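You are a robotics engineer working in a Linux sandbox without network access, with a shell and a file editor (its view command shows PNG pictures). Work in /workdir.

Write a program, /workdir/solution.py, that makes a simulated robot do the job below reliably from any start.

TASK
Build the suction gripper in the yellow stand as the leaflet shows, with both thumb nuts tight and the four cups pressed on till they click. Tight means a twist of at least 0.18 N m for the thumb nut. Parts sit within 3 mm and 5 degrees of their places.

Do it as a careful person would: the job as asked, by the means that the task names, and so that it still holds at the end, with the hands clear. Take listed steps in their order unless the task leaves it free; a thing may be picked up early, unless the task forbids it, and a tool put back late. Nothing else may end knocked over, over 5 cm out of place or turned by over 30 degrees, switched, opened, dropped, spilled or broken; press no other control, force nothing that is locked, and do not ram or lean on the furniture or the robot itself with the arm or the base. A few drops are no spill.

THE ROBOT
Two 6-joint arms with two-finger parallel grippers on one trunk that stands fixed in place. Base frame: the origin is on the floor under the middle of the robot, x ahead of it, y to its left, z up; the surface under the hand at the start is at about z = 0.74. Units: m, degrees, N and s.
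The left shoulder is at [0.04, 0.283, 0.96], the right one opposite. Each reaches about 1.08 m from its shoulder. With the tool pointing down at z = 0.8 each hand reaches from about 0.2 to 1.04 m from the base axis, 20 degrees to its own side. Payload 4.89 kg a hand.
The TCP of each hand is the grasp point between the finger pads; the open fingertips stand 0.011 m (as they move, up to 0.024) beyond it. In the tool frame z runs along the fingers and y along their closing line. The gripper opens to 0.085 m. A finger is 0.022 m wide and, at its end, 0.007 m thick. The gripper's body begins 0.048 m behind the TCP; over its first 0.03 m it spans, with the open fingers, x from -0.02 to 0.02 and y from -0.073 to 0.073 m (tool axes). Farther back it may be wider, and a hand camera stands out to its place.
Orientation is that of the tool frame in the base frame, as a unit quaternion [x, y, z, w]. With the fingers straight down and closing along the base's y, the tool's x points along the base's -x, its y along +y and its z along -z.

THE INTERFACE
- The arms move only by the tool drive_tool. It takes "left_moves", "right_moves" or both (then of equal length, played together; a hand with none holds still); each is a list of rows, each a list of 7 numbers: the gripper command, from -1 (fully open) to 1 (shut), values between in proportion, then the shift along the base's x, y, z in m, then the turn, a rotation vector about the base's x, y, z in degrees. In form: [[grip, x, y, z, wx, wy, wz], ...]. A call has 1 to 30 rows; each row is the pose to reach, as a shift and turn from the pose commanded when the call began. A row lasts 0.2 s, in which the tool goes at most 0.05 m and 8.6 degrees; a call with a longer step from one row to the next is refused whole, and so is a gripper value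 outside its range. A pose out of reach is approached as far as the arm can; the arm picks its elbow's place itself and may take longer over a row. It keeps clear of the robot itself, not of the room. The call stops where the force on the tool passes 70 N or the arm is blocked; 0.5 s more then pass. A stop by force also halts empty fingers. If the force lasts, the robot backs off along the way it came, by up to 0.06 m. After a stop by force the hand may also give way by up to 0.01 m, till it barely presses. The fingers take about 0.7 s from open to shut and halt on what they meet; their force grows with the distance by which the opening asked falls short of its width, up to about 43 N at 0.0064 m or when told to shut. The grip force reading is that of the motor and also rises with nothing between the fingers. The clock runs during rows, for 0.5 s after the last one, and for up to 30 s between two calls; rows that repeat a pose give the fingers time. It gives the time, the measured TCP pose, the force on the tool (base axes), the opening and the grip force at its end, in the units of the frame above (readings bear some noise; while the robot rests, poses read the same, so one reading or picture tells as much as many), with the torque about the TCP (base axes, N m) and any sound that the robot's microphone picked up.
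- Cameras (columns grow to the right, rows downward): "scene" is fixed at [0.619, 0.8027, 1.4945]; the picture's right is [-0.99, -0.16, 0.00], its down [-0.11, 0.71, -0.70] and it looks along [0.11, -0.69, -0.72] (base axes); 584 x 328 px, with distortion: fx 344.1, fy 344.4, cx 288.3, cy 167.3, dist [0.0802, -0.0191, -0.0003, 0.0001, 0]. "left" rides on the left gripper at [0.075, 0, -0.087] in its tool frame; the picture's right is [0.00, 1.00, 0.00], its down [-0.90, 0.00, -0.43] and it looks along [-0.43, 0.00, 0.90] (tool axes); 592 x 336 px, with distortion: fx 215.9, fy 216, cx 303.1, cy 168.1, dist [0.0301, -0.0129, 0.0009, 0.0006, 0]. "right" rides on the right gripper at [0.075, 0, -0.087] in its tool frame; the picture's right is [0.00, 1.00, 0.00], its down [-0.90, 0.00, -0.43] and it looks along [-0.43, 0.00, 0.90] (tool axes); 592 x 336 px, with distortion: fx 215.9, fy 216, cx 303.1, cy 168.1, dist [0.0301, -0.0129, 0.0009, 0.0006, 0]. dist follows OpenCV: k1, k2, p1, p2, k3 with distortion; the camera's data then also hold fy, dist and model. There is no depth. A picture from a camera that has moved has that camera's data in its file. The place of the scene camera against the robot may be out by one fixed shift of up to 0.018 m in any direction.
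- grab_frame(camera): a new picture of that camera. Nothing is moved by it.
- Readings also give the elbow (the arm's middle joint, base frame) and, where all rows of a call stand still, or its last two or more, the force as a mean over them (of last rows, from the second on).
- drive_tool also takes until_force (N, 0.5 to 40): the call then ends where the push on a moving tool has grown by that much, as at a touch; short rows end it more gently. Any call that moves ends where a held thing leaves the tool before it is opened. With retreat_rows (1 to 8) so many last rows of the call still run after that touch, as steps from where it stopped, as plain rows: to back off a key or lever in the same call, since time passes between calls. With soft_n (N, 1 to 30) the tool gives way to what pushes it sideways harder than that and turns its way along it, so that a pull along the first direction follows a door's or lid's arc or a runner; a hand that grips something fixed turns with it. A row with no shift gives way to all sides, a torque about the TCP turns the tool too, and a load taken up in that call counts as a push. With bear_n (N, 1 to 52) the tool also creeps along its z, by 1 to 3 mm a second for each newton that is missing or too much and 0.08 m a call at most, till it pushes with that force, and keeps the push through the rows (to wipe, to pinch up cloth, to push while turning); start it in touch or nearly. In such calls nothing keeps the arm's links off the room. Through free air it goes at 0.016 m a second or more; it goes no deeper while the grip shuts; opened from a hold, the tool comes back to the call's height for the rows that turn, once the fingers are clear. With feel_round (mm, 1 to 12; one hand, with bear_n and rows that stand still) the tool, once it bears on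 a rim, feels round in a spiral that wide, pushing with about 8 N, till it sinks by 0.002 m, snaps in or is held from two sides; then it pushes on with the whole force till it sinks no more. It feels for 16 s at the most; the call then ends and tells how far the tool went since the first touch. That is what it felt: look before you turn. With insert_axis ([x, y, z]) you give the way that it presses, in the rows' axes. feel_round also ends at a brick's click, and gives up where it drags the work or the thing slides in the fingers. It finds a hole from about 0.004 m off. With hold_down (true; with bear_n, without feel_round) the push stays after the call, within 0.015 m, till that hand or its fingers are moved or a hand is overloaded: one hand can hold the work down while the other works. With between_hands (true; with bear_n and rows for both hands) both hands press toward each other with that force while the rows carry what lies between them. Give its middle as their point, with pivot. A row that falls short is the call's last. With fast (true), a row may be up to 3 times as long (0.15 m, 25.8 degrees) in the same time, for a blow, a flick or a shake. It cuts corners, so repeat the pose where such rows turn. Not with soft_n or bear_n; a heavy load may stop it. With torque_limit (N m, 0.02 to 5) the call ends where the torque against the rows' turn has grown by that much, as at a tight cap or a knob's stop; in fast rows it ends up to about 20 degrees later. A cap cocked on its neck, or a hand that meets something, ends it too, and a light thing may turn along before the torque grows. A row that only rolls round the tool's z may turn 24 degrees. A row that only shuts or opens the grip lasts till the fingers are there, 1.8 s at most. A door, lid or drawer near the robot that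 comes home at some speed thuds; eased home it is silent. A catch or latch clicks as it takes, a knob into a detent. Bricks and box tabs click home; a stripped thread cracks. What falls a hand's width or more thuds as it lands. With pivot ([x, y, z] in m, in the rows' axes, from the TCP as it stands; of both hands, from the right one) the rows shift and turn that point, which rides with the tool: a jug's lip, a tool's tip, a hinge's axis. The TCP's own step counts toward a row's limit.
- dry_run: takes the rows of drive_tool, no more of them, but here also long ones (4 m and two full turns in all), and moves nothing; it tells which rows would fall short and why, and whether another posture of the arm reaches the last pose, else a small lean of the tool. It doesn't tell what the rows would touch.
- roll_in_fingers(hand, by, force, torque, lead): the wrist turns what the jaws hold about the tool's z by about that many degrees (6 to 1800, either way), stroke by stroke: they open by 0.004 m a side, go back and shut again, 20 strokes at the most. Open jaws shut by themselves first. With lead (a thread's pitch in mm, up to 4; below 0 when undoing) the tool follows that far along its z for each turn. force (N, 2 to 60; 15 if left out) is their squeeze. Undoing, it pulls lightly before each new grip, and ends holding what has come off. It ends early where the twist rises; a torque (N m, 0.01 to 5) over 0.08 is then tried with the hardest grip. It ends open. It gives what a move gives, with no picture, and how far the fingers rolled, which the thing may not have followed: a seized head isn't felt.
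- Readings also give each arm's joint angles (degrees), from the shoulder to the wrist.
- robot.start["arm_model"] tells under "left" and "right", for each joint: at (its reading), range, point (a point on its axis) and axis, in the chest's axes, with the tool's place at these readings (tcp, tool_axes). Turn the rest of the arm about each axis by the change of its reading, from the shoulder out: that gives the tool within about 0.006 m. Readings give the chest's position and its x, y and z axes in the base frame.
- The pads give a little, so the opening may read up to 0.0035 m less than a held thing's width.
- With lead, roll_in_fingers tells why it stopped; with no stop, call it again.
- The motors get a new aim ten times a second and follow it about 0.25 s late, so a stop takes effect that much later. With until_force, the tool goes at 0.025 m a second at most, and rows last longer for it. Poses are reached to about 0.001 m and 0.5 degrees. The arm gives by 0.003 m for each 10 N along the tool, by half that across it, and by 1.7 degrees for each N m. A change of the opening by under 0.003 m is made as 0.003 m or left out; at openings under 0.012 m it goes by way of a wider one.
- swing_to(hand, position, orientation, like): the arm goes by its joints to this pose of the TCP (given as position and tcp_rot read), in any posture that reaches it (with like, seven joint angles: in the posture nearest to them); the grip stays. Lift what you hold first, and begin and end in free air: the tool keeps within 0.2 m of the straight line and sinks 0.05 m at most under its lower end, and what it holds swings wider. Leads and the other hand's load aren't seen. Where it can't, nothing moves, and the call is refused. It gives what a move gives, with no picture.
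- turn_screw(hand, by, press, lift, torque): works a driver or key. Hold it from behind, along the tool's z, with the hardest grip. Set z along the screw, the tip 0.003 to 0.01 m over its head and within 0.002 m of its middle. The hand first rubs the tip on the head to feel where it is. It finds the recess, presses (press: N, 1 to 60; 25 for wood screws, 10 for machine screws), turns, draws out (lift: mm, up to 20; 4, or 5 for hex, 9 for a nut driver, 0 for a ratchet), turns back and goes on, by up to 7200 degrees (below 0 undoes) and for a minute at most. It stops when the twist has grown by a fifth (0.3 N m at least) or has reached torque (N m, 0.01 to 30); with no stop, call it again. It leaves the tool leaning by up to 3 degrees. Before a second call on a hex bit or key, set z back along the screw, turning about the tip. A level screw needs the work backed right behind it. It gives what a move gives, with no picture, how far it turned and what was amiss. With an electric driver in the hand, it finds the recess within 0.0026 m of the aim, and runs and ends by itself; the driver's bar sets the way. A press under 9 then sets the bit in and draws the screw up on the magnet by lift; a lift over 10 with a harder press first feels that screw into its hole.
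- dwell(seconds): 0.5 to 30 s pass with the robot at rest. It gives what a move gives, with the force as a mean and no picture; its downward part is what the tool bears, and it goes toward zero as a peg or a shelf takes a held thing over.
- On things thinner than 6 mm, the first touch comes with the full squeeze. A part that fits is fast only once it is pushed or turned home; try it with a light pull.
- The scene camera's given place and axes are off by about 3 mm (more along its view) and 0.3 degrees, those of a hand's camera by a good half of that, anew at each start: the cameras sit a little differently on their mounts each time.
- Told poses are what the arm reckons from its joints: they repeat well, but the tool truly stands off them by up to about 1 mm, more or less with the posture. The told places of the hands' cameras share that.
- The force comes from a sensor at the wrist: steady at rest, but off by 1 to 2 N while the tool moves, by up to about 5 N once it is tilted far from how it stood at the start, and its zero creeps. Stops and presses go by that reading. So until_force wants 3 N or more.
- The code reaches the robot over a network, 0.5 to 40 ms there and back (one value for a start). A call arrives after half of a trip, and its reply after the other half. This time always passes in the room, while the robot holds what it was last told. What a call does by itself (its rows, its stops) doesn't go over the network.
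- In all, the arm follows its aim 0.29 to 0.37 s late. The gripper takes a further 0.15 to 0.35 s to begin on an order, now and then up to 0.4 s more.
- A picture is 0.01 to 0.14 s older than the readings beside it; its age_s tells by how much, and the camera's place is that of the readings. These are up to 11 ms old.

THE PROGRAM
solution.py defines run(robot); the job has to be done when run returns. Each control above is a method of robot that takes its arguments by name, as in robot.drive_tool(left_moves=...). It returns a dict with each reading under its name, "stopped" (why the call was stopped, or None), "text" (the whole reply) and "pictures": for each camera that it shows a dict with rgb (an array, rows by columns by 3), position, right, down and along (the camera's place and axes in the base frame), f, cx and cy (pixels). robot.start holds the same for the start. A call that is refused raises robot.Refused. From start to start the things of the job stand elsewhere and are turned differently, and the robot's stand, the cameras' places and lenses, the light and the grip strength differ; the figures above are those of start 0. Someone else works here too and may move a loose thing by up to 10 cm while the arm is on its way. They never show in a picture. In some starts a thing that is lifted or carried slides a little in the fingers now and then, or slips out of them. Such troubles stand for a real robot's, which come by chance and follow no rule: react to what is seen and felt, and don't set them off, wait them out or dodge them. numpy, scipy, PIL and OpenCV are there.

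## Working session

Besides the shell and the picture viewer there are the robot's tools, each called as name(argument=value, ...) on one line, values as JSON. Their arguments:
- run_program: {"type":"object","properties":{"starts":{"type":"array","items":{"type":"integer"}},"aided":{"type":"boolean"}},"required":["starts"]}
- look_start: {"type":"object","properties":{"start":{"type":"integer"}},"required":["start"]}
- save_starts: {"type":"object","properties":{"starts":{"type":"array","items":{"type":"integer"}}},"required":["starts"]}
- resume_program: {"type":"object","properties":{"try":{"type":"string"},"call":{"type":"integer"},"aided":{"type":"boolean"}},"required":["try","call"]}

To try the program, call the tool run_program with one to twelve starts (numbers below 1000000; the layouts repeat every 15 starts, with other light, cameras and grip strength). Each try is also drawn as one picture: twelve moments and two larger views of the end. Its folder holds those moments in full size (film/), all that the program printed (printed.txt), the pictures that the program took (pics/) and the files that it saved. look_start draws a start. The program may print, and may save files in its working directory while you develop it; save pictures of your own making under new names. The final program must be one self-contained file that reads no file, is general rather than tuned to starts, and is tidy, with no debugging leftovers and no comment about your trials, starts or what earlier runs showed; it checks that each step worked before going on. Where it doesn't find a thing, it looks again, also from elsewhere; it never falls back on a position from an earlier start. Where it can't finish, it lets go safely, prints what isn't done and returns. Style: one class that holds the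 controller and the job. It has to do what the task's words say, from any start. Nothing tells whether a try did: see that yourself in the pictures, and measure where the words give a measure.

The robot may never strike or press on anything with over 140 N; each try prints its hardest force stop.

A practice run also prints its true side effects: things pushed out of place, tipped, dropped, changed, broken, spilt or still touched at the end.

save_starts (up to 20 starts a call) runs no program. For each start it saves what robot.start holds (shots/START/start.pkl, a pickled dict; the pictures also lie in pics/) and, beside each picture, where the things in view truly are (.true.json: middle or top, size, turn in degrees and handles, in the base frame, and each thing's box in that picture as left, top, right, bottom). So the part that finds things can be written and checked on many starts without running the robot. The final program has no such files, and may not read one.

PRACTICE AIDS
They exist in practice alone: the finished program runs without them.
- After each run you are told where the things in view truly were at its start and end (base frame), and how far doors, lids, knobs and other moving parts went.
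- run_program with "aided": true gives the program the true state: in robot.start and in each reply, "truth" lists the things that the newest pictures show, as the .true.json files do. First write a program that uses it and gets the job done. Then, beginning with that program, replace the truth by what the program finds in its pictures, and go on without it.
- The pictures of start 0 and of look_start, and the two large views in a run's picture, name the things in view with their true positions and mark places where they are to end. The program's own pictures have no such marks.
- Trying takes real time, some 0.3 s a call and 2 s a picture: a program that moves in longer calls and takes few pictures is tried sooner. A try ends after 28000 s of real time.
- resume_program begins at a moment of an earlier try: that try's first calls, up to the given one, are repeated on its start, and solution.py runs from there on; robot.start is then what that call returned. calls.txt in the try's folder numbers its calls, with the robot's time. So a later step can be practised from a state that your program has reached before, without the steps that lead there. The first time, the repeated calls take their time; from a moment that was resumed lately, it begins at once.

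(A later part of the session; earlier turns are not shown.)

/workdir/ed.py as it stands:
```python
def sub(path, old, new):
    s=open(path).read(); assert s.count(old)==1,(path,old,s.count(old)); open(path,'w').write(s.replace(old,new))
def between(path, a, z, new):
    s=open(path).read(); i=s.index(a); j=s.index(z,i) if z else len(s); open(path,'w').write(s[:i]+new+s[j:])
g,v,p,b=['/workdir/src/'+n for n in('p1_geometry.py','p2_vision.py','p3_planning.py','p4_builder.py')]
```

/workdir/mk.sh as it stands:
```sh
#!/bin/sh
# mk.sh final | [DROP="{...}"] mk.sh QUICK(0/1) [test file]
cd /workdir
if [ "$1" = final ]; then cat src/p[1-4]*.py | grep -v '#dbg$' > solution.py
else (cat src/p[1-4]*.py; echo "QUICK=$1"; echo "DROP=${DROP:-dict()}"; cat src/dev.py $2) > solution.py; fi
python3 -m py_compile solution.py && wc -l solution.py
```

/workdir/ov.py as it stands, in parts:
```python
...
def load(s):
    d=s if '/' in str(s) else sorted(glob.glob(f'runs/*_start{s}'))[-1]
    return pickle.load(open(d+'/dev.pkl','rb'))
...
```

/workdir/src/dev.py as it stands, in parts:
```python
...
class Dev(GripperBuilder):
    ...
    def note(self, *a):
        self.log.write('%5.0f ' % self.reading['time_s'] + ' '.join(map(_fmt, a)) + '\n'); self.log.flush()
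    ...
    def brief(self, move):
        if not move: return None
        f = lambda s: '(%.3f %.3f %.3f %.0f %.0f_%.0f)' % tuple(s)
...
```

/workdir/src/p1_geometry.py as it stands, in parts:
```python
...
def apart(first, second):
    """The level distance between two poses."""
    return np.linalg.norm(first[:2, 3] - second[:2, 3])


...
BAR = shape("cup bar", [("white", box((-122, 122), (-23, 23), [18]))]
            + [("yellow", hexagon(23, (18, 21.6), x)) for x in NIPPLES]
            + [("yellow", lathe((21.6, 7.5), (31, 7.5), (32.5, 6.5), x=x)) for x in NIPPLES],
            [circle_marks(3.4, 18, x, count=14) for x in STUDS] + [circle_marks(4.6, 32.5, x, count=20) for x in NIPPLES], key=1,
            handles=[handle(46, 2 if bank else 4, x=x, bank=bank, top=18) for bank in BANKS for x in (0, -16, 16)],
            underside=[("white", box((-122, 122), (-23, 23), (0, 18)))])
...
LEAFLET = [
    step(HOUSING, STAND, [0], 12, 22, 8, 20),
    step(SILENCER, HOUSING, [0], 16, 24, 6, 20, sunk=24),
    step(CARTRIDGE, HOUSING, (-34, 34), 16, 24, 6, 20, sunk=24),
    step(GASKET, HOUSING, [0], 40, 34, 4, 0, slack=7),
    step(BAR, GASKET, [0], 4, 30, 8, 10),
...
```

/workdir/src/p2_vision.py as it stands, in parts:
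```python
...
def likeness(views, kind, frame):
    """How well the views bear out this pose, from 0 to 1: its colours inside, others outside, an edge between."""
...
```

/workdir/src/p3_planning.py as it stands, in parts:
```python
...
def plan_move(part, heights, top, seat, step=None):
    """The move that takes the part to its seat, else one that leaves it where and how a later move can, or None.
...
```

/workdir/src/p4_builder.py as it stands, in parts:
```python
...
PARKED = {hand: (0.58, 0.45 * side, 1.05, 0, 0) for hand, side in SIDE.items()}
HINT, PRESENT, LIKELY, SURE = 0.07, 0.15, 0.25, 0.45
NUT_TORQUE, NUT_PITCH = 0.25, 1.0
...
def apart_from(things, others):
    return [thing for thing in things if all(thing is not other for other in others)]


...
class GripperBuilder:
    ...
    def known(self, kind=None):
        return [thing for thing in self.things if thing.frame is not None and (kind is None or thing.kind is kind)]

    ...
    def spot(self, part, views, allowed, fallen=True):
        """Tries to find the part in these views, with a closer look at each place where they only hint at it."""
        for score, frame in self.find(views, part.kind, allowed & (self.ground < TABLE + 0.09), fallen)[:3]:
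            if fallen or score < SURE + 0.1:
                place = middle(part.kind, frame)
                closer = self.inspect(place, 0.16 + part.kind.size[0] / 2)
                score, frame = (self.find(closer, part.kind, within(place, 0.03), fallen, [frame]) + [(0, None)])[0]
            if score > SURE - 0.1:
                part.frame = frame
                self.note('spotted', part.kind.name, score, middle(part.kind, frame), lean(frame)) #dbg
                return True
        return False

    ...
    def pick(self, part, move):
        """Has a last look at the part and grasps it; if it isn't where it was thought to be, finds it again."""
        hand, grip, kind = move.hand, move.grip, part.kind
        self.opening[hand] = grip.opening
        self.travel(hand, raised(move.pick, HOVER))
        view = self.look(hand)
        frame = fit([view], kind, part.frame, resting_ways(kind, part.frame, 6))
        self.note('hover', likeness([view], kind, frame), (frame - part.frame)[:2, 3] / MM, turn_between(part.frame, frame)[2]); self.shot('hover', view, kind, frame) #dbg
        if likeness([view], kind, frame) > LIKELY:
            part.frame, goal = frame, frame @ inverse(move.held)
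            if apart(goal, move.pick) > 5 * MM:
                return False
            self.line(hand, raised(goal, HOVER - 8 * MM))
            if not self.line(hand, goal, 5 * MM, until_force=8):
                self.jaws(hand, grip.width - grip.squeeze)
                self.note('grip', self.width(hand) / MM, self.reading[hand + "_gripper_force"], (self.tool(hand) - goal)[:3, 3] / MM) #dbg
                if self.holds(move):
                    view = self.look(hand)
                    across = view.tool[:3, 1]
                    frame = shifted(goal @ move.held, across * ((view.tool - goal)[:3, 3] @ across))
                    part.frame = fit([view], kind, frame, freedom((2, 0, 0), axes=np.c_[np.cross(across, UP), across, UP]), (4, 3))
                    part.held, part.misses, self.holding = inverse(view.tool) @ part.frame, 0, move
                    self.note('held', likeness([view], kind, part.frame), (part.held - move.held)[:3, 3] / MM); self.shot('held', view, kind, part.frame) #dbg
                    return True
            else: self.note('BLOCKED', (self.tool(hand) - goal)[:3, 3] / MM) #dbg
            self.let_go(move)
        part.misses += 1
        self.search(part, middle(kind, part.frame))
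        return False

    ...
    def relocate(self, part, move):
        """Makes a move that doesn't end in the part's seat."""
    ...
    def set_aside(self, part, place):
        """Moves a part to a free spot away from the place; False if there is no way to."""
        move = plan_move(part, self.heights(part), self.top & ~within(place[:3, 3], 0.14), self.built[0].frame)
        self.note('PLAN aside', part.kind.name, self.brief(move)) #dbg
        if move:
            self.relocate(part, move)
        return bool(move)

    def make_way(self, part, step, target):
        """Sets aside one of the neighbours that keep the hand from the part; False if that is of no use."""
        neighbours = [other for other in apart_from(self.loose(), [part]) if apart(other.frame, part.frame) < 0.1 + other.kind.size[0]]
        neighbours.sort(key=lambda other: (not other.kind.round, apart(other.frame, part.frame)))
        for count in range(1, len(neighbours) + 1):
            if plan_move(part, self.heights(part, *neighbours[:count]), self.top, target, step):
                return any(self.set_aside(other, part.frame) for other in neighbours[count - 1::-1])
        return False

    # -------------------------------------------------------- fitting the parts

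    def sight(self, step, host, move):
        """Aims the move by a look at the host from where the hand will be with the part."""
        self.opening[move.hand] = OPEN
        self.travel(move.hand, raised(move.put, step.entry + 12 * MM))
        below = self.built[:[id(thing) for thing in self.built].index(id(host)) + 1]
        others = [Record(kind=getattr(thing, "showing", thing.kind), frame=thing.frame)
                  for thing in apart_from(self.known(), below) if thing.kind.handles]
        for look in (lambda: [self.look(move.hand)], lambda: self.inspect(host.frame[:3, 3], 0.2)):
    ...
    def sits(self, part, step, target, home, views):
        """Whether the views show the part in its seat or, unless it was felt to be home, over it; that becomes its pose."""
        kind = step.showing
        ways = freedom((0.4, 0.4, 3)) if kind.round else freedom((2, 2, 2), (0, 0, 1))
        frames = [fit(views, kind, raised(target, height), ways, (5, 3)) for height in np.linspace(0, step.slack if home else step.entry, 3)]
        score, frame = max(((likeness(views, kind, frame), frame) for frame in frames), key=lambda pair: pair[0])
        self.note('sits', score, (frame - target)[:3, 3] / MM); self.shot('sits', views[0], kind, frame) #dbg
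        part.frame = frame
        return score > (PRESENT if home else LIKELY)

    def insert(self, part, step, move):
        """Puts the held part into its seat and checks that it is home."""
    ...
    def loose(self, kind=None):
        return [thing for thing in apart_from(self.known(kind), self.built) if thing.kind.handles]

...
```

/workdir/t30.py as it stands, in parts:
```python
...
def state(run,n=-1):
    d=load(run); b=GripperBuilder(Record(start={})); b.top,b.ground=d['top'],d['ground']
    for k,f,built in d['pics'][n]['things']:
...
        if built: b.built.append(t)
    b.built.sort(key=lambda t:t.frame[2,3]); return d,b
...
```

```bash
cd /workdir; cat src/p2_vision.py; cat src/dev.py; cat sm2.sh
```

```text
# ---------------------------------------------------------------- pictures

# Bounds on redness, blueness and brightness as balance() gives them; all three are zero on the table.
COLOURS = {
    "table": ((-0.08, 0.08), (-0.07, 0.07), (-1.0, 0.5)),
    "blue": ((-9, -0.03), (0.19, 9), (-9, 0.5)),
    "green": ((-9, -0.3), (-9, -0.3), (-1.5, 9)),
    "red": ((0.61, 9), (-0.85, -0.3), (-1.5, 9)),
    "yellow": ((0.0, 0.47), (-9, -0.75), (-1.6, 9)),
    "bronze": ((0.35, 0.68), (-1.8, -0.47), (-1.4, 0.05)),
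    "cream": ((0.07, 0.31), (-0.58, -0.25), (-0.7, 9)),
    "white": ((0.065, 0.28), (-0.24, -0.04), (-0.55, 9)),
    "dark": ((-0.1, 0.47), (-0.35, 0.15), (-9, -0.85)),
    "dull": ((0.08, 0.92), (-0.5, 0.05), (-9, -0.45)),
}
CAMERA_AXES = np.array([(0, 1, 0), (-0.9028, 0, -0.43), (-0.43, 0, 0.9028)])
CAMERA_PLACE = MM * np.array([75, 0, -87])


def make_view(picture, tcp, width, mount):
    """A picture freed of its distortion, taken from the mount's place in the tool frame, with the fingers masked."""
    matrix = np.array([[picture["f"], 0, picture["cx"]], [0, picture.get("fy", picture["f"]), picture["cy"]], [0, 0, 1]])
    size = picture["rgb"].shape[1::-1]
    maps = cv2.initUndistortRectifyMap(matrix, np.array(picture.get("dist", [0] * 5), float), None, matrix, size, cv2.CV_32FC1)
    rgb = cv2.remap(np.float32(picture["rgb"]), *maps, cv2.INTER_CUBIC, borderMode=cv2.BORDER_REPLICATE)
    u, _, vt = np.linalg.svd(np.array([picture["right"], picture["down"], picture["along"]], float))
    axes, tool = u @ vt, pose(tcp)
    tool[:3, :3] = axes.T @ CAMERA_AXES
    view = Record(rgb=np.maximum(cv2.GaussianBlur(rgb, (0, 0), 0.6), 0) + 2, axes=axes, matrix=matrix, tool=tool,
                  place=apply(tool, mount), maps={}, logs=None)
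    view.frame = (maps[0] > 2) & (maps[0] < size[0] - 3) & (maps[1] > 2) & (maps[1] < size[1] - 3)
    view.open = view.frame & ~silhouette(view, finger_solids(width), tool, 2)
    return view


def project(view, points):
    local = (np.asarray(points) - view.place) @ view.axes.T
    return (local / np.maximum(local[..., 2:], 0.005)) @ view.matrix[:2].T


def sample(image, pixels):
    """The image's values at these pixels; zero outside it."""
    flat = np.float32(np.clip(pixels, -9, 9999)).reshape(-1, 2)
    padded = np.resize(flat, (-(-len(flat) // 1024), 1024, 2)) if len(flat) else np.zeros((1, 1024, 2), np.float32)
    values = cv2.remap(np.asarray(image, np.float32), padded, None, cv2.INTER_LINEAR)
    return values.reshape((-1,) + image.shape[2:])[:len(flat)].reshape(pixels.shape[:-1] + image.shape[2:])


def silhouette(view, solids, frame, margin=0):
    mask = np.zeros(view.rgb.shape[:2], np.uint8)
    for solid in solids:
        pixels = np.clip(project(view, apply(frame, solid)), -3e4, 3e4)
        cv2.fillConvexPoly(mask, cv2.convexHull(np.int32(np.round(pixels * 8))), 1, shift=3)
    return grown(mask, margin)


def grown(mask, margin):
    kernel = cv2.getStructuringElement(cv2.MORPH_ELLIPSE, (2 * abs(margin) + 1,) * 2)
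    return (cv2.dilate if margin > 0 else cv2.erode)(np.uint8(mask), kernel) > 0


def table_colour(views):
    """The commonest colour that these views show on the table's plane in front of the robot."""
    spots = np.array([(x, y, TABLE) for x in np.arange(0.64, 1.02, 0.006) for y in np.arange(-0.2, 0.5, 0.006)])
    seen = np.vstack([sample(v.rgb, project(v, spots))[sample(v.open, project(v, spots)) > 0.9] for v in views])
    tints = np.log(seen[:, ::2] / seen[:, 1:2])
    tint = np.median(tints, axis=0)
    return np.median(seen[np.linalg.norm(tints - tint, axis=1) < 0.08], axis=0)


def balance(view, table):
    """Puts the view's colours in terms of the table's, whatever the light and the exposure."""
    rgb = view.rgb / np.float32(table)
    tints = np.log(rgb[..., ::2] / rgb[..., 1:2])
    bare = (np.abs(tints).max(axis=2) < 0.05) & view.open
    view.rgb = rgb / (np.percentile(rgb[bare, 1], 60) if bare.sum() > 2000 else 1.0)
    view.logs = np.dstack([tints[..., 0] + 0.15 * tints[..., 1], tints[..., 1], np.log(view.rgb[..., 1])])


def colour_map(view, *names):
    """How surely each pixel has one of these colours, from 0 to 1."""
    if names not in view.maps:
        bounds = [np.float32(COLOURS[name]) for name in names]
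        softness = np.float32([0.06, 0.06, 0.2])
        depth = [(np.minimum(view.logs - b[:, 0], b[:, 1] - view.logs) / softness).min(axis=2) for b in bounds]
        view.maps[names] = np.clip(0.5 + np.max(depth, axis=0), 0, 1)
    return view.maps[names]


# ---------------------------------------------------------------- fitting a shape to its outline

def seen_as(kind, frame):
    """The shape as it shows in this pose: one that has rolled over shows its whole body, and no holes."""
    return changed(kind, colours=kind.all_colours, solids=kind.bodies, marks=kind.marks[:0]) if rolled_over(frame) else kind


def outline(view, kind, frame):
    """Points of the shape that make its outline in the view, with the way out and the length each stands for.
    A solid's edge also counts where it is seen against a solid of another colour."""
    hulls, found = [], []
    for number, solid in enumerate(kind.solids):
        corners = apply(frame, solid)
        pixels = project(view, corners)
        order = cv2.convexHull(np.float32(pixels), returnPoints=False).ravel()
        start, end = order, np.roll(order, -1)
        edge = pixels[end] - pixels[start]
        length = np.maximum(np.linalg.norm(edge, axis=1), 1e-6)
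        normal = edge[:, ::-1] * (1, -1) / length[:, None]
        hulls.append((normal, (normal * pixels[start]).sum(axis=1)))
        counts = np.clip(np.ceil(length / 2.5), 1, 60).astype(int)
        index = np.repeat(np.arange(len(order)), counts)
        part = (np.arange(len(index)) - (np.cumsum(counts) - counts)[index] + 0.5) / counts[index]
        points = corners[start[index]] + part[:, None] * (corners[end] - corners[start])[index]
        found.append(np.c_[points, normal[index], np.minimum(length / counts, 4)[index], np.full(len(index), number)])
    found = np.vstack(found)
    pixels = project(view, found[:, :3])
    within = np.array([(pixels @ normal.T - offset).max(axis=1) < -0.15 for normal, offset in hulls])
    levels, colours = np.array([solid[:, 2].mean() for solid in kind.solids]), np.array(kind.colours)
    gaps = np.abs(levels - apply(inverse(frame), view.place)[2])
    hides = (gaps[:, None] < gaps) | (colours[:, None] == colours)
    return found[~np.any(within & hides[:, found[:, 6].astype(int)], axis=0), :6]


def marked_edges(view, kind, frame):
    """The rims of the shape's holes, in the form of outline()."""
    points, across = apply(frame, kind.marks[:, :3]), kind.marks[:, 3:] @ frame[:3, :3].T
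    along = project(view, points + MM * np.cross(frame[:3, 2], across)) - project(view, points)
    normal = along[:, ::-1] * (1, -1) / np.maximum(np.linalg.norm(along, axis=1, keepdims=True), 1e-9)
    return np.c_[points, normal, np.full(len(points), 2.0)]


def edge_offsets(view, kind, edges, reach, by_colour):
    """How far out along its normal each edge point finds the picture's edge, and how clearly."""
    steps = np.arange(-reach - 2, reach + 2.1, 0.5)
    lines = project(view, edges[:, :3])[:, None] + steps[:, None] * edges[:, None, 3:5]
    if by_colour:
        inside = np.array([sample(colour_map(view, *names), lines) for names in (sorted(set(kind.colours)), [kind.colours[kind.key]])])
        strength = (inside[..., :-8] + inside[..., 2:-6] - inside[..., 6:-2] - inside[..., 8:]).max(axis=0) / 2
    else:
        rgb = sample(view.rgb, lines)
        bright = rgb.mean(axis=2, keepdims=True)
        look = np.dstack([rgb / (bright + 0.15), bright * (1.2 if "dark" in kind.colours or "white" in kind.colours else 0.3)])
        strength = np.linalg.norm(look[:, 5:-3] - look[:, 3:-5], axis=2) * 4
    free = sample(view.open, lines) > 0.9
    strength = strength * (free[:, :-8] & free[:, 8:])
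    best = np.argmax(strength * (1 - 0.3 * np.abs(steps[4:-4]) / reach), axis=1)
    inner = np.clip(best, 1, strength.shape[1] - 2)
    before, peak, after = (strength[np.arange(len(best)), inner + k] for k in (-1, 0, 1))
    offset = steps[4:-4][inner] + 0.25 * np.clip((before - after) / np.minimum(before - 2 * peak + after, -1e-6), -2, 2)
    return offset, np.clip((peak - 0.1) / 0.4, 0, 1) * (best == inner) * (np.minimum(before, after) > 0)


def freedom(shift=(0, 0, 0), turn=(0, 0, 0), axes=np.eye(3)):
    """The ways in which a fit may move a pose: their expected sizes in mm and degrees along these axes."""
    ways = np.zeros((6, 6))
    ways[:3, :3], ways[3:, 3:] = axes * np.multiply(shift, MM), axes * np.radians(turn)
    return ways[:, np.any(ways, axis=0)]


def fit(views, kind, start, ways, reaches=(8, 5, 3)):
    """Moves the pose until the shape's outline lies on the pictures' edges: first by colour, then by contrast."""
    kind, centre = seen_as(kind, start), middle(kind, start)
    amounts, frame = np.zeros(ways.shape[1] + 2), start
    for reach, by_colour in [(r, True) for r in reaches] + [(2.5, False), (2, False), (1.5, False)]:
        rows, offsets, weights = [], [], []
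        for view in views:
            edges = outline(view, kind, frame)
            rims = marked_edges(view, kind, frame)[:0 if by_colour else None]
            swelling = np.repeat(np.diag([1.0 if by_colour else 0.25, 0.5]), [len(edges), len(rims)], axis=0)
            edges = np.vstack([edges, rims])
            offset, clarity = edge_offsets(view, kind, edges, reach, by_colour)
            local = (edges[:, :3] - view.place) @ view.axes.T
            depth = np.maximum(local[:, 2:], 0.02)
            pull = np.c_[edges[:, 3:5], -(edges[:, 3:5] * local[:, :2]).sum(axis=1, keepdims=True) / depth]
            pull = pull @ view.axes * view.matrix[0, 0] / depth
            arms = edges[:, :3] - middle(kind, frame)
            rows.append(np.c_[np.c_[pull, np.cross(arms, pull)] @ ways, swelling])
            offsets.append(offset)
            weights.append(clarity * edges[:, 5])
        rows, offsets, weights = np.vstack(rows), np.concatenate(offsets), np.concatenate(weights)
        amounts[-2:] = 0
        step, noise = np.zeros_like(amounts), (3.0 if by_colour else 1.0)
        for spread in np.geomspace(reach, reach / 4, 4):
            trust = weights / (1 + ((offsets - rows @ step) / spread) ** 2) ** 2 / noise ** 2
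            step = np.linalg.solve(rows.T @ (rows * trust[:, None]) + np.eye(len(step)), rows.T @ (trust * offsets) - amounts)
        amounts += step
        twist = ways @ amounts[:-2]
        frame = pose(centre + twist[:3], np.degrees(twist[3:])) @ shifted(start, -centre)
    return frame


def likeness(views, kind, frame):
    """How well the views bear out this pose, from 0 to 1: its colours inside, others outside, an edge between."""
    kind, scores, weights = seen_as(kind, frame), [], []
    for view in views:
        if kind.round and sample(view.frame, project(view, middle(kind, frame)[None]))[0] < 0.5:
            continue
        whole = np.zeros_like(view.open)
        inside = np.zeros(whole.shape, np.float32)
        for colour, solid in sorted(zip(kind.colours, kind.solids),
                                    key=lambda pair: -np.linalg.norm(apply(frame, pair[1].mean(axis=0)) - view.place)):
            mask = silhouette(view, [solid], frame)
            inside[mask] = colour_map(view, colour)[mask]
            whole |= mask
        core, fringe = grown(whole, -1) & view.open, grown(whole, 4) & ~grown(whole, 1) & view.open
        if core.sum() < 12 or (whole & view.open).sum() < (0.5 if kind.round else 0.2) * whole.sum():
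            continue
        edges = outline(view, kind, frame)
        offset, clarity = edge_offsets(view, kind, edges, 2, False)
        shown = edges[:, 5] * (sample(view.open, project(view, edges[:, :3])) > 0.9)
        sharp = (np.sqrt(clarity) * np.exp(-(offset / 1.2) ** 2)) @ shown / (shown.sum() + 1e-9)
        outside = colour_map(view, kind.colours[kind.key * kind.round])[fringe].mean() if fringe.any() else 1.0
        scores.append(inside[core].mean() * (1 - outside) * sharp)
        weights.append(np.sqrt(core.sum()))
    return np.average(scores, weights=weights) if scores else 0.0


def masked(view, things):
    """The view without what these things cover."""
    free = view.open.copy()
    for thing in things:
        free &= ~silhouette(view, thing.kind.solids, thing.frame, 2)
    return changed(view, open=free)


def true_mount(views, width):
    """Where the camera really sits in the tool frame, from how it sees the open pads' inner edges and tips."""
    y, z = width / MM / 2, tip_reach(width) / MM
    pad = np.vstack([box((-11, 11), (y, y + 7.3), (z - 37.5, z - 3.5)), box((-7.5, 7.5), (y, y + 7.3), [z])])
    pads = shape("pads", [("dark", pad), ("dark", pad * (1, -1, 1))])
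    zones = [zone * (1, side, 1) for side in (1, -1)
             for zone in (box((-16, 16), (y - 6, y), (-22, z + 5)), box((6, 16), (y, y + 6), (z - 1, z + 5)))]
    first = views[0]
    edges = outline(first, pads, first.tool)
    edges = edges[sample(silhouette(first, zones, first.tool, 1), project(first, edges[:, :3])) > 0.5]
    brightest = np.clip(np.max([view.rgb.mean(axis=2) for view in views], axis=0), 0.4, 0.9)
    shifts = MM * np.mgrid[-10:11, -8:9, -12:13].reshape(3, -1).T
    pixels = project(first, edges[:, :3] + (shifts @ first.tool[:3, :3].T)[:, None])
    contrast = sum(np.sign(gap) * sample(brightest, pixels + gap * edges[:, 3:5]) for gap in (-3, -1, 1, 3))
    errors = []
    for view in views:
        frame = view.tool @ pose(shifts[np.argmax(contrast.mean(axis=1))])
        inner = changed(view, open=silhouette(view, zones, frame, 4))
        errors.append((inverse(view.tool) @ fit([inner], pads, frame, freedom((3, 3, 3)), ()))[:3, 3])
    return CAMERA_PLACE - np.median(errors, axis=0)


# ---------------------------------------------------------------- finding things

CELL = 2.5 * MM
WORK_AREA = ((0.56, 1.16), (-0.56, 0.80))
TUMBLES = [(0, 20, 0), (25, 0, 0), (60, 0, 0), (90, 0, 0), (135, 0, 0)]


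def grid_of(area):
    return np.stack(np.meshgrid(*[np.arange(*span, CELL) for span in area], indexing="ij"), axis=-1)


CELLS = grid_of(WORK_AREA)


def cell_of(points):
    """The index of the cell under each point."""
    index = np.int32((np.asarray(points)[..., :2] - CELLS[0, 0]) / CELL + 0.5)
    return np.clip(index[..., 0], 0, CELLS.shape[0] - 1), np.clip(index[..., 1], 0, CELLS.shape[1] - 1)


def evidence(views, colour, cells, z):
    """The share of the views that show this colour at each cell of a level plane."""
    points = np.dstack([cells, np.broadcast_to(z, cells.shape[:2])])
    total, weight = 0.0, 1.0
    for view in views:
        pixels = project(view, points)
        trust = sample(view.open, pixels) / ((points - view.place) ** 2).sum(axis=2)
        total, weight = total + trust * sample(colour_map(view, colour), pixels), weight + trust
    return np.float32(total / weight)


def table_top(views):
    """The cells of the table, with the things that stand free on it."""
    bare = grown(grown(evidence(views, "table", CELLS, TABLE) > 0.25, -1), 1)
    _, labels, stats, _ = cv2.connectedComponentsWithStats(np.uint8(bare), connectivity=4)
    top = np.pad(labels == 1 + np.argmax(stats[1:, cv2.CC_STAT_AREA]), 20)
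    return binary_fill_holes(grown(grown(top, 16), -16))[20:-20, 20:-20]


def within(place, radius):
    return np.linalg.norm(CELLS - place[:2], axis=2) < radius


def candidates(views, kind, allowed, base, level):
    """Upright poses on the base heights at which the kind's telling colour, at this level over them, lies in
    the right pattern; best first."""
    solids = kind.solids[1:5] if kind is BAR else [kind.solids[kind.key]]
    base = np.broadcast_to(base, allowed.shape)
    shown = evidence(views, kind.colours[kind.key], CELLS, base + level)
    half = int(np.linalg.norm(kind.size) / CELL) + 6
    yaws = [0] if kind.round else np.arange(0, 180, 4)
    fits = []
    for yaw in yaws:
        mask = np.zeros((2 * half + 1,) * 2, np.uint8)
        for solid in solids:
            corners = apply(pose(turn=(0, 0, yaw)), solid)[:, 1::-1] / CELL + half
            cv2.fillConvexPoly(mask, cv2.convexHull(np.int32(np.round(corners * 8))), 1, shift=3)
        core, fringe = grown(mask, -1), grown(mask, 5) & ~grown(mask, 1)
        fits.append(cv2.filter2D(shown, -1, np.float32(core / core.sum() - fringe / fringe.sum()), borderType=cv2.BORDER_CONSTANT))
    best, turned = np.max(fits, axis=0), np.argmax(fits, axis=0)
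    peaks = np.argwhere((best >= cv2.dilate(best, np.ones((7, 7)))) & (best > 0.12) & allowed)
    peaks = sorted(map(tuple, peaks), key=lambda peak: -best[peak])
    return [pose((*CELLS[peak], base[peak]), (0, 0, yaws[turned[peak]])) for peak in peaks]


def middle(kind, frame):
    return apply(frame, (0, 0, kind.height / 2))


def lowest(kind, frame):
    return apply(frame, np.vstack(kind.bodies))[:, 2].min()


def upright(frame):
    return lean(frame) < 8


def lying(frame):
    return 45 < lean(frame) < 135


def rolled_over(frame):
    return abs(frame[2, 1]) > frame[2, 2]


def flipped(kind, frame):
    """The pose of the shape turned end for end in the same place."""
    return frame @ pose((0, 0, kind.height), (180, 0, 0))


def is_new(kind, frame, taken):
    return all(np.linalg.norm(middle(kind, frame) - other) > 1.5 * kind.size[1] for other in taken)


def attitudes(kind, frame):
    """The ways in which a part may stand or lie with its key solid where it is in this upright pose."""
    key = kind.solids[kind.key].mean(axis=0)
    if not kind.round:
        turns = [(0, 0, 0)] + [side * np.array(turn) for side in (1, -1) for turn in TUMBLES]
        return [frame @ pose(key * UP, turn) @ pose(-key * UP) for turn in turns]
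    turns = [pose(), pose(turn=(180, 0, 0))]
    turns += [pose(turn=(0, 0, yaw)) @ pose(turn=(0, 84 if kind is CUP else 90, 0)) for yaw in range(0, 360, 30)]
    return [shifted(turn, frame[:3, 3] - (*apply(turn, key)[:2], lowest(kind, turn))) for turn in turns]


def resting_ways(kind, frame, shift, rise=0, rocking=0):
    """How a fit may move a part that rests on something: along it, round the upright, and a little up or down."""
    spin = 15 * lying(frame) if kind.round else 5
    return freedom((shift, shift, rise), (rocking, rocking, spin))


def first_fit(views, kind, frame, fallen):
    """The fit from a rough pose.  A long part that has fallen may lean on something at any height."""
    if kind.round:
        return fit(views, kind, frame, resting_ways(kind, frame, 10, 3), (6, 4, 3))
    if fallen:
        frame = fit(views, kind, frame, resting_ways(kind, frame, 15, 20, 15), (20, 14, 10, 6))
        return fit(views, kind, frame, resting_ways(kind, frame, 15, 20, 15))
    return fit(views, kind, frame, resting_ways(kind, frame, 10, 3), (10, 6, 4, 3))


def sightings(views, kind, allowed, floors, taken, fallen, hints=()):
    """(likeness, pose) of the kind's best fits on the floors or from the hinted poses, apart from the taken places,
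    the likeliest first."""
    key = kind.solids[kind.key]
    if kind.round:
        tries = [(kind, floors, key[:, 2].mean())] + [(kind, floors, key[:, 0].max())] * fallen
    else:
        heights = (0, 0.025, 0.05, 0.075) if fallen else [REST.height * (kind is GASKET)]
        tries = [(kind, TABLE + height, key[:, 2].max()) for height in heights]
        tries += [(changed(kind, key=0), TABLE, kind.height)] * (fallen and kind is BAR)
    groups = [[hint] for hint in hints]
    for pattern, base, level in tries:
        peaks = [start for start in candidates(views, pattern, allowed, base, level) if is_new(kind, start, taken)]
        groups += [attitudes(kind, start) if fallen else [start] for start in peaks[:(4 if fallen else 8) if kind.round else 2]]
    found = []
    for starts in groups:
        spine = middle(kind, starts[0]) + np.outer((-1, 0, 1), starts[0][:3, 0]) * (kind.size[0] - kind.size[1])
        showing = [view for view in views if sample(view.open, project(view, spine)).max() > 0.5]
        showing = sorted(showing, key=lambda view: np.linalg.norm(view.place - spine[1]))[:3] if showing and (kind.round or fallen) else views
        frames = [first_fit(showing, kind, start, fallen) for start in starts]
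        score, frame = max(((likeness(showing, kind, frame), frame) for frame in frames), key=lambda pair: pair[0])
        found.append((score, grounded(kind, frame, floors)))
    return sorted(found, key=lambda pair: -pair[0])


def grounded(kind, frame, floors):
    """The pose set exactly on the table or on the floor under it, if it is nearly there."""
    if kind is SILENCER and lean(frame) > 135 or kind is GASKET and lean(frame) > 90:
        frame = flipped(kind, frame)
    if not kind.round and lean(frame) < 1.5:
        frame = pose(frame[:3, 3], (0, 0, heading(frame)))
    for floor in (floors[cell_of(middle(kind, frame))], TABLE):
        if TABLE - 0.01 < lowest(kind, frame) < floor + 3 * MM and (floor == TABLE or lowest(kind, frame) > floor - 3 * MM):
            return raised(frame, floor - lowest(kind, frame))
    return frame


import pickle, time, traceback
def _fmt(x):
    if isinstance(x, (float, np.floating)): return '%.4g' % x if abs(x) >= 10 else '%.2f' % x
    if isinstance(x, np.ndarray): return '[' + ' '.join(('%.3f' if 0.7 < x.ravel()[-1] < 1.1 and 0.55 < x.ravel()[0] < 1.2 else '%.1f') % v for v in x.ravel()) + ']'
    if isinstance(x, (list, tuple)): return '(' + ' '.join(map(_fmt, x)) + ')'
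    return str(x)
class Dev(GripperBuilder):
    quick = QUICK
    def __init__(self, robot):
        super().__init__(robot); self.log = open('log.txt', 'w'); self.n = 0; self.shots = []; self.pics = []
    def note(self, *a):
        self.log.write('%5.0f ' % self.reading['time_s'] + ' '.join(map(_fmt, a)) + '\n'); self.log.flush()
    def saw(self, hand, picture, view):
        self.pics.append(dict({k: v for k, v in picture.items() if k != 'rgb'}, png=cv2.imencode('.png', picture['rgb'])[1], hand=hand, p=self.reading[hand + '_position'], w=self.width(hand), t=self.reading['time_s'],
                              things=[(t.kind.name, t.frame, any(t is b for b in self.built)) for t in self.things]))
        view.n = len(self.pics) - 1
    def brief(self, move):
        if not move: return None
        f = lambda s: '(%.3f %.3f %.3f %.0f %.0f_%.0f)' % tuple(s)
        return '%s %s %.1f %s>%s' % ('final' if move.final else 'drag' if move.drags else 'rough' if move.rough else 'stage', move.hand, move.score, f(state_of(move.hand, move.pick)), f(state_of(move.hand, move.put)))
    def shot(self, tag, view, kind, frame):
        e = np.vstack([outline(view, kind, frame), marked_edges(view, kind, frame)]); u = project(view, e[:, :3])
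        self.shots.append(dict(tag=tag, n=view.n, kind=kind.name, frame=frame, u=np.float32(u[sample(view.open, u) > 0.5]), t=self.reading['time_s']))
    def travel(self, hand, goal, load=None):
        if not hasattr(self, 'rng'): self.rng = np.random.default_rng(int(abs(self.robot.start['pictures']['left']['rgb'].sum())))
        self.dropping = bool(load) and self.rng.random() < DROP.get(load.kind.name, DROP.get('all', 0)) * DROP.get("again", 0.0) ** getattr(load, 'drops', 0)
        self.load = load
        return super().travel(hand, goal, load)
    def follow(self, hand, states, **options):
        if not (getattr(self, 'dropping', False) and len(states) > 5): return super().follow(hand, states, **options)
        self.dropping = False; self.load.drops = getattr(self.load, 'drops', 0) + 1
        k = int(self.rng.integers(3, min(len(states) - 1, 12))); here = self.tool(hand); w = self.opening[hand]
        frames = [pose_of(s) for s in states[:k + 2]]
        if not self.load.kind.round and self.rng.random() < DROP.get('tumble', 0):
            k = min(k, 5); s = states[k].copy(); s[2] += 0.02; s2 = s.copy(); s2[5] = self.rng.uniform(65, 85) * min((-1, 1), key=lambda q: arm_posture(hand, pose_of(np.r_[s[:5], 75 * q])).stretch)
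            super().follow(hand, [*states[:k], *between(states[k - 1], s, 0.03), *between(s, s2, 0.03)]); self.note('TUMBLE', s2); self.bumps = 0
            here = self.tool(hand); frames = [here] * 3; k = 0
        rows = [[1 - 2 * (w + (0.02 if i >= k else 0)) / OPEN, *(f - here)[:3, 3].tolist(), *turn_between(here, f).tolist()] for i, f in enumerate(frames)]
        self.reading = self.robot.drive_tool(**{hand + '_moves': rows + rows[-1:] * 2})
        self.note('INDUCED row %d/%d' % (k, len(states)), self.tool(hand)[:3, 3]); self.jaws(hand, w)
        return 'left the tool'
    def install(self, step, seat):
        if DROP.get('stop') == step.kind.name: raise Stuck('dev stop')
        super().install(step, seat)
    def dump(self):
        pickle.dump(dict(pics=self.pics, shots=self.shots, mount=self.mount, table=self.table_colour, top=self.top, ground=self.ground), open('dev.pkl', 'wb'))
def run(robot):
    b = Dev(robot)
    try: (TEST if 'TEST' in globals() else Dev.work)(b)
    except Exception: print(traceback.format_exc()[-700:]); b.note(traceback.format_exc())
    b.dump()
#!/bin/sh
# sm2.sh START...: only the lines with something unusual
cd /workdir; python3 sm.py "$@" | sed 's/|TUMBLE [^|]*|INDUCED[^|]*|LOST[^|]*/|TUMB /; s/|INDUCED[^|]*|LOST[^|]*/|DROP /; s/|SEARCH[^|]*//g; s/|si [^|]*//; s/STOPPED[^|]*left the tool[^|]*|LOST[^|]*/SLIP /; s/ *|/|/g; s/spotted [a-z ]*/@/g; s/put down/pd/g; s#/workdir/runs/##' | grep -E "_start|TUMB|DROP|SLIP|LOST|@|None|ROUGH|DRAG|NO|STOP|BLOCK|Trace|Error| [lr] " | cut -c1-${W:-230} | head -${N:-45}
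```

```bash
cd /workdir; cat t36.py; python3 t36.py 14 2>&1 | tail -50; cat t37.py; cat t30.py
```

```text
import glob,re,collections,numpy as np,sys
S=collections.defaultdict(list)
for f in sorted(glob.glob('runs/*/log.txt')):
    if int(f[5:8])<int(sys.argv[1]): continue
    kind=None; fin=True
    for l in open(f):
        m=re.match(r'\s*\d+ +PLAN (aside )?(.*?) (final|stage|drag|rough|None)',l)
        if m: kind=m[2]; fin=m[3]=='final'
        m=re.match(r'\s*\d+ +(hover|held|in hand|sits|sight) (\S+)',l)
        if m and (fin or m[1]=='hover'): S[m[1],kind].append(float(m[2]))
for k in sorted(S):
    v=np.sort(S[k]); print('%-8s%-10s n=%3d med %.2f low:'%(*k,len(v),np.median(v)),' '.join('%.2f'%x for x in v[v>0.04][:9]),'| zeros',(v<=0.04).sum())
Traceback (most recent call last):
  File "/workdir/t36.py", line 11, in <module>
    for k in sorted(S):
             ~~~~~~^^^
TypeError: '<' not supported between instances of 'str' and 'NoneType'
from t30 import *
import time
d,b=state('runs/027_start2'); p=[t for t in b.things if t.kind is BAR][0]
vs=[view(d,n) for n in (-2,-1)]; c=np.array([0.794,0.001,0.777])
f=sightings(vs,BAR,within(c,0.05),height_map(b.known()),[],True)[0][1]; p.frame=f; print(f.round(3))
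grid([draw(v,[(seen_as(BAR,f),f)],s=1.2) for v in vs],'pics/a.png',2,flip=False)
pickle.dump(f,open('/tmp/f.pkl','wb'))
"""state of a run at its last picture: height map with the parts"""
from ov import *
K={k.name:k for k in list(KIND.values())+[STAND,BLOCK,REST]}
def state(run,n=-1):
    d=load(run); b=GripperBuilder(Record(start={})); b.top,b.ground=d['top'],d['ground']
    for k,f,built in d['pics'][n]['things']:
        t=Record(kind=K[k],frame=f,misses=0); b.things.append(t)
        if built: b.built.append(t)
    b.built.sort(key=lambda t:t.frame[2,3]); return d,b
def plot(b):
    h=b.heights(); im=cv2.applyColorMap(np.uint8(np.clip((h-TABLE)/0.1,0,1)**0.6*255),cv2.COLORMAP_VIRIDIS); im[~b.top]//=2
    return cv2.resize(im[::-1,::-1],None,fx=2,fy=2,interpolation=cv2.INTER_NEAREST)
if __name__=='__main__':
    ims=[]
    for run in sys.argv[1:]:
        d,b=state(run); ims.append(plot(b))
        for t in b.loose():
            if lean(t.frame)>3: print(run,t.kind.name,middle(t.kind,t.frame).round(3),t.frame[:3,2].round(2))
    cv2.imwrite('pics/a.png',np.vstack(ims))
```

```bash
cd /workdir; sed -i 's/for k in sorted(S):/for k in sorted(S,key=str):/; s/%(\*k,/%(*map(str,k),/' t36.py; python3 t36.py 18 2>&1 | grep -E "hover|sits|in hand"
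```

```text
hover   cartridge  n= 48 med 0.82 low: 0.57 0.70 0.70 0.74 0.76 0.78 0.78 0.78 0.79 | zeros 0
hover   cup bar    n= 38 med 0.67 low: 0.36 0.56 0.57 0.57 0.58 0.59 0.60 0.62 0.63 | zeros 0
hover   cup        n= 18 med 0.85 low: 0.64 0.68 0.71 0.76 0.78 0.83 0.83 0.83 0.85 | zeros 0
hover   gasket     n= 87 med 0.71 low: 0.19 0.19 0.19 0.20 0.20 0.20 0.20 0.20 0.20 | zeros 0
hover   housing    n= 76 med 0.69 low: 0.15 0.19 0.22 0.23 0.25 0.25 0.25 0.26 0.26 | zeros 0
hover   silencer   n= 35 med 0.84 low: 0.46 0.70 0.71 0.72 0.77 0.78 0.79 0.80 0.80 | zeros 1
hover   strainer   n= 26 med 0.76 low: 0.41 0.45 0.47 0.69 0.71 0.72 0.72 0.75 0.75 | zeros 2
hover   thumb nut  n= 19 med 0.86 low: 0.31 0.48 0.59 0.74 0.74 0.83 0.85 0.85 0.86 | zeros 1
in hand cartridge  n= 35 med 0.46 low: 0.26 0.28 0.31 0.32 0.32 0.32 0.33 0.33 0.33 | zeros 0
in hand cup bar    n= 61 med 0.45 low: 0.36 0.40 0.40 0.41 0.41 0.41 0.41 0.41 0.42 | zeros 0
in hand cup        n= 12 med 0.35 low: 0.17 0.29 0.30 0.31 0.33 0.34 0.36 0.37 0.39 | zeros 0
in hand gasket     n= 11 med 0.75 low: 0.71 0.71 0.72 0.73 0.75 0.75 0.75 0.77 0.79 | zeros 0
in hand housing    n= 18 med 0.74 low: 0.62 0.63 0.64 0.68 0.70 0.71 0.71 0.74 0.74 | zeros 0
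in hand silencer   n= 18 med 0.68 low: 0.56 0.57 0.57 0.58 0.63 0.64 0.64 0.67 0.68 | zeros 0
in hand strainer   n= 13 med 0.46 low: 0.36 0.37 0.40 0.41 0.41 0.44 0.46 0.49 0.49 | zeros 0
in hand thumb nut  n=  9 med 0.79 low: 0.73 0.76 0.77 0.79 0.79 0.79 0.81 0.81 0.82 | zeros 0
sits    cartridge  n= 37 med 0.73 low: 0.50 0.57 0.58 0.58 0.61 0.63 0.64 0.64 0.64 | zeros 2
sits    cup bar    n= 12 med 0.62 low: 0.60 0.61 0.63 0.65 0.66 0.68 0.69 0.72 | zeros 4
sits    cup        n= 12 med 0.76 low: 0.69 0.72 0.73 0.73 0.74 0.75 0.76 0.77 0.79 | zeros 0
sits    gasket     n= 19 med 0.65 low: 0.07 0.14 0.16 0.19 0.21 0.30 0.65 0.65 0.66 | zeros 2
sits    housing    n= 18 med 0.68 low: 0.50 0.54 0.62 0.62 0.65 0.66 0.67 0.67 0.68 | zeros 0
sits    silencer   n= 22 med 0.49 low: 0.43 0.46 0.47 0.47 0.49 0.49 0.49 0.50 0.50 | zeros 4
sits    strainer   n= 15 med 0.59 low: 0.32 0.51 0.54 0.54 0.55 0.59 0.61 0.62 0.63 | zeros 2
sits    thumb nut  n=  9 med 0.90 low: 0.88 0.89 0.89 0.90 0.90 0.91 0.92 0.93 0.93 | zeros 0
```

```bash
cd /workdir; cat > t39.py <<'E'
import glob,re,collections,numpy as np,sys
for f in sorted(glob.glob('runs/*/log.txt')):
    if int(f[5:8])<int(sys.argv[1]): continue
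    L=open(f).read().split('\n'); kind=None; out=[]
    for i,l in enumerate(L):
        m=re.match(r'\s*\d+ +PLAN (aside )?(.*?) (final|stage|drag|rough|None)',l)
        if m: kind=m[2]; how=m[3]
        m=re.match(r'\s*(\d+) +hover (\S+)',l)
        if m and kind in('gasket','housing','cup bar') and float(m[2])<0.5:
            out.append('%s %s %s %s>%s'%(m[1],kind,how,m[2],' '.join(x.split()[1] for x in L[i+1:i+3] if x.split())))
    if out: print(f[5:-8],len(out),out[:4])
E
python3 t39.py 18
```

```text
021_start4 18 ['260 gasket final 0.29>grip SEARCH', '289 gasket final 0.26>grip SEARCH', '318 gasket final 0.20>SEARCH found', '339 gasket final 0.21>SEARCH found']
022_start13 19 ['98 housing final 0.19>SEARCH found', '124 housing final 0.26>grip held', '164 housing stage 0.28>PLAN hover', '166 housing stage 0.25>grip SEARCH']
022_start7 3 ['118 housing stage 0.27>BLOCKED SEARCH', '146 housing stage 0.22>SEARCH found', '172 housing stage 0.27>BLOCKED SEARCH']
025_start13 1 ['479 cup bar final 0.36>grip held']
027_start12 1 ['443 gasket final 0.25>grip held']
```

```bash
cd /workdir; cat > /tmp/e.py <<'E'
import sys; sys.path.insert(0,'/workdir')
from ed import *
sub(b,"HINT, PRESENT, LIKELY, SURE = 0.07, 0.15, 0.25, 0.45","HINT, PRESENT, LIKELY, CLEAR, SURE = 0.07, 0.15, 0.25, 0.35, 0.45")
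sub(b,"if score > SURE - 0.1:","if score > CLEAR:")
sub(b,"        if likeness([view], kind, frame) > LIKELY:\n            part.frame, goal","        if likeness([view], kind, frame) > (LIKELY if kind.round or part.misses > 1 else CLEAR):\n            part.frame, goal")
sub(b,"return score > (PRESENT if home else LIKELY)","return score > (CLEAR if not kind.round else PRESENT if home else LIKELY)")
between(b,"    def make_way(","    # -------------------------------------------------------- fitting the parts",'''    def make_way(self, part, step, target):
        """Sets aside one of the neighbours that keep the hand from the part or, if none can be, takes the part out from
        among them; False if neither is of use."""
        neighbours = [other for other in apart_from(self.loose(), [part]) if apart(other.frame, part.frame) < 0.1 + other.kind.size[0]]
        neighbours.sort(key=lambda other: (not other.kind.round, apart(other.frame, part.frame)))
        for count in range(1, len(neighbours) + 1):
            heights = self.heights(part, *neighbours[:count])
            if plan_move(part, heights, self.top, target, step):
                if any(self.set_aside(other, part.frame) for other in neighbours[count - 1::-1]):
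                    return True
                move = plan_move(part, heights, self.top, target)
                self.note('PLAN aside', part.kind.name, self.brief(move)) #dbg
                if move:
                    self.relocate(part, move)
                return bool(move)
        return False

''')
E
python3 /tmp/e.py; ./mk.sh 1; cat > /tmp/t.py <<'E'
import sys; sys.path.insert(0,'/workdir')
from t30 import *
import time
d,b=state('runs/027_start2'); p=[t for t in b.things if t.kind is BAR][0]; p.frame=pickle.load(open('/tmp/f.pkl','rb'))
b.note=lambda *a: print(*a); b.brief=lambda m: m and (m.hand,m.drags,m.rough,m.pick[:3,3].round(3),m.put[:3,3].round(3))
b.relocate=lambda p,m: print('relocate',p.kind.name)
step=LEAFLET[4]; host=b.known(step.host)[0]; t=time.time()
print(b.make_way(p,step,host.frame@step.seats[0]), time.time()-t)
E
cd /workdir; python3 /tmp/t.py
```

```text
1474 solution.py
PLAN aside cup None
PLAN aside cup bar ('right', False, True, array([0.771, 0.004, 0.799]), array([ 0.713, -0.109,  0.787]))
relocate cup bar
True 3.32647442817688
```

```bash
cd /workdir; ./mk.sh 0; grep -n "^QUICK\|^DROP" solution.py
```

```text
1474 solution.py
1420:QUICK=0
1421:DROP=dict()
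```

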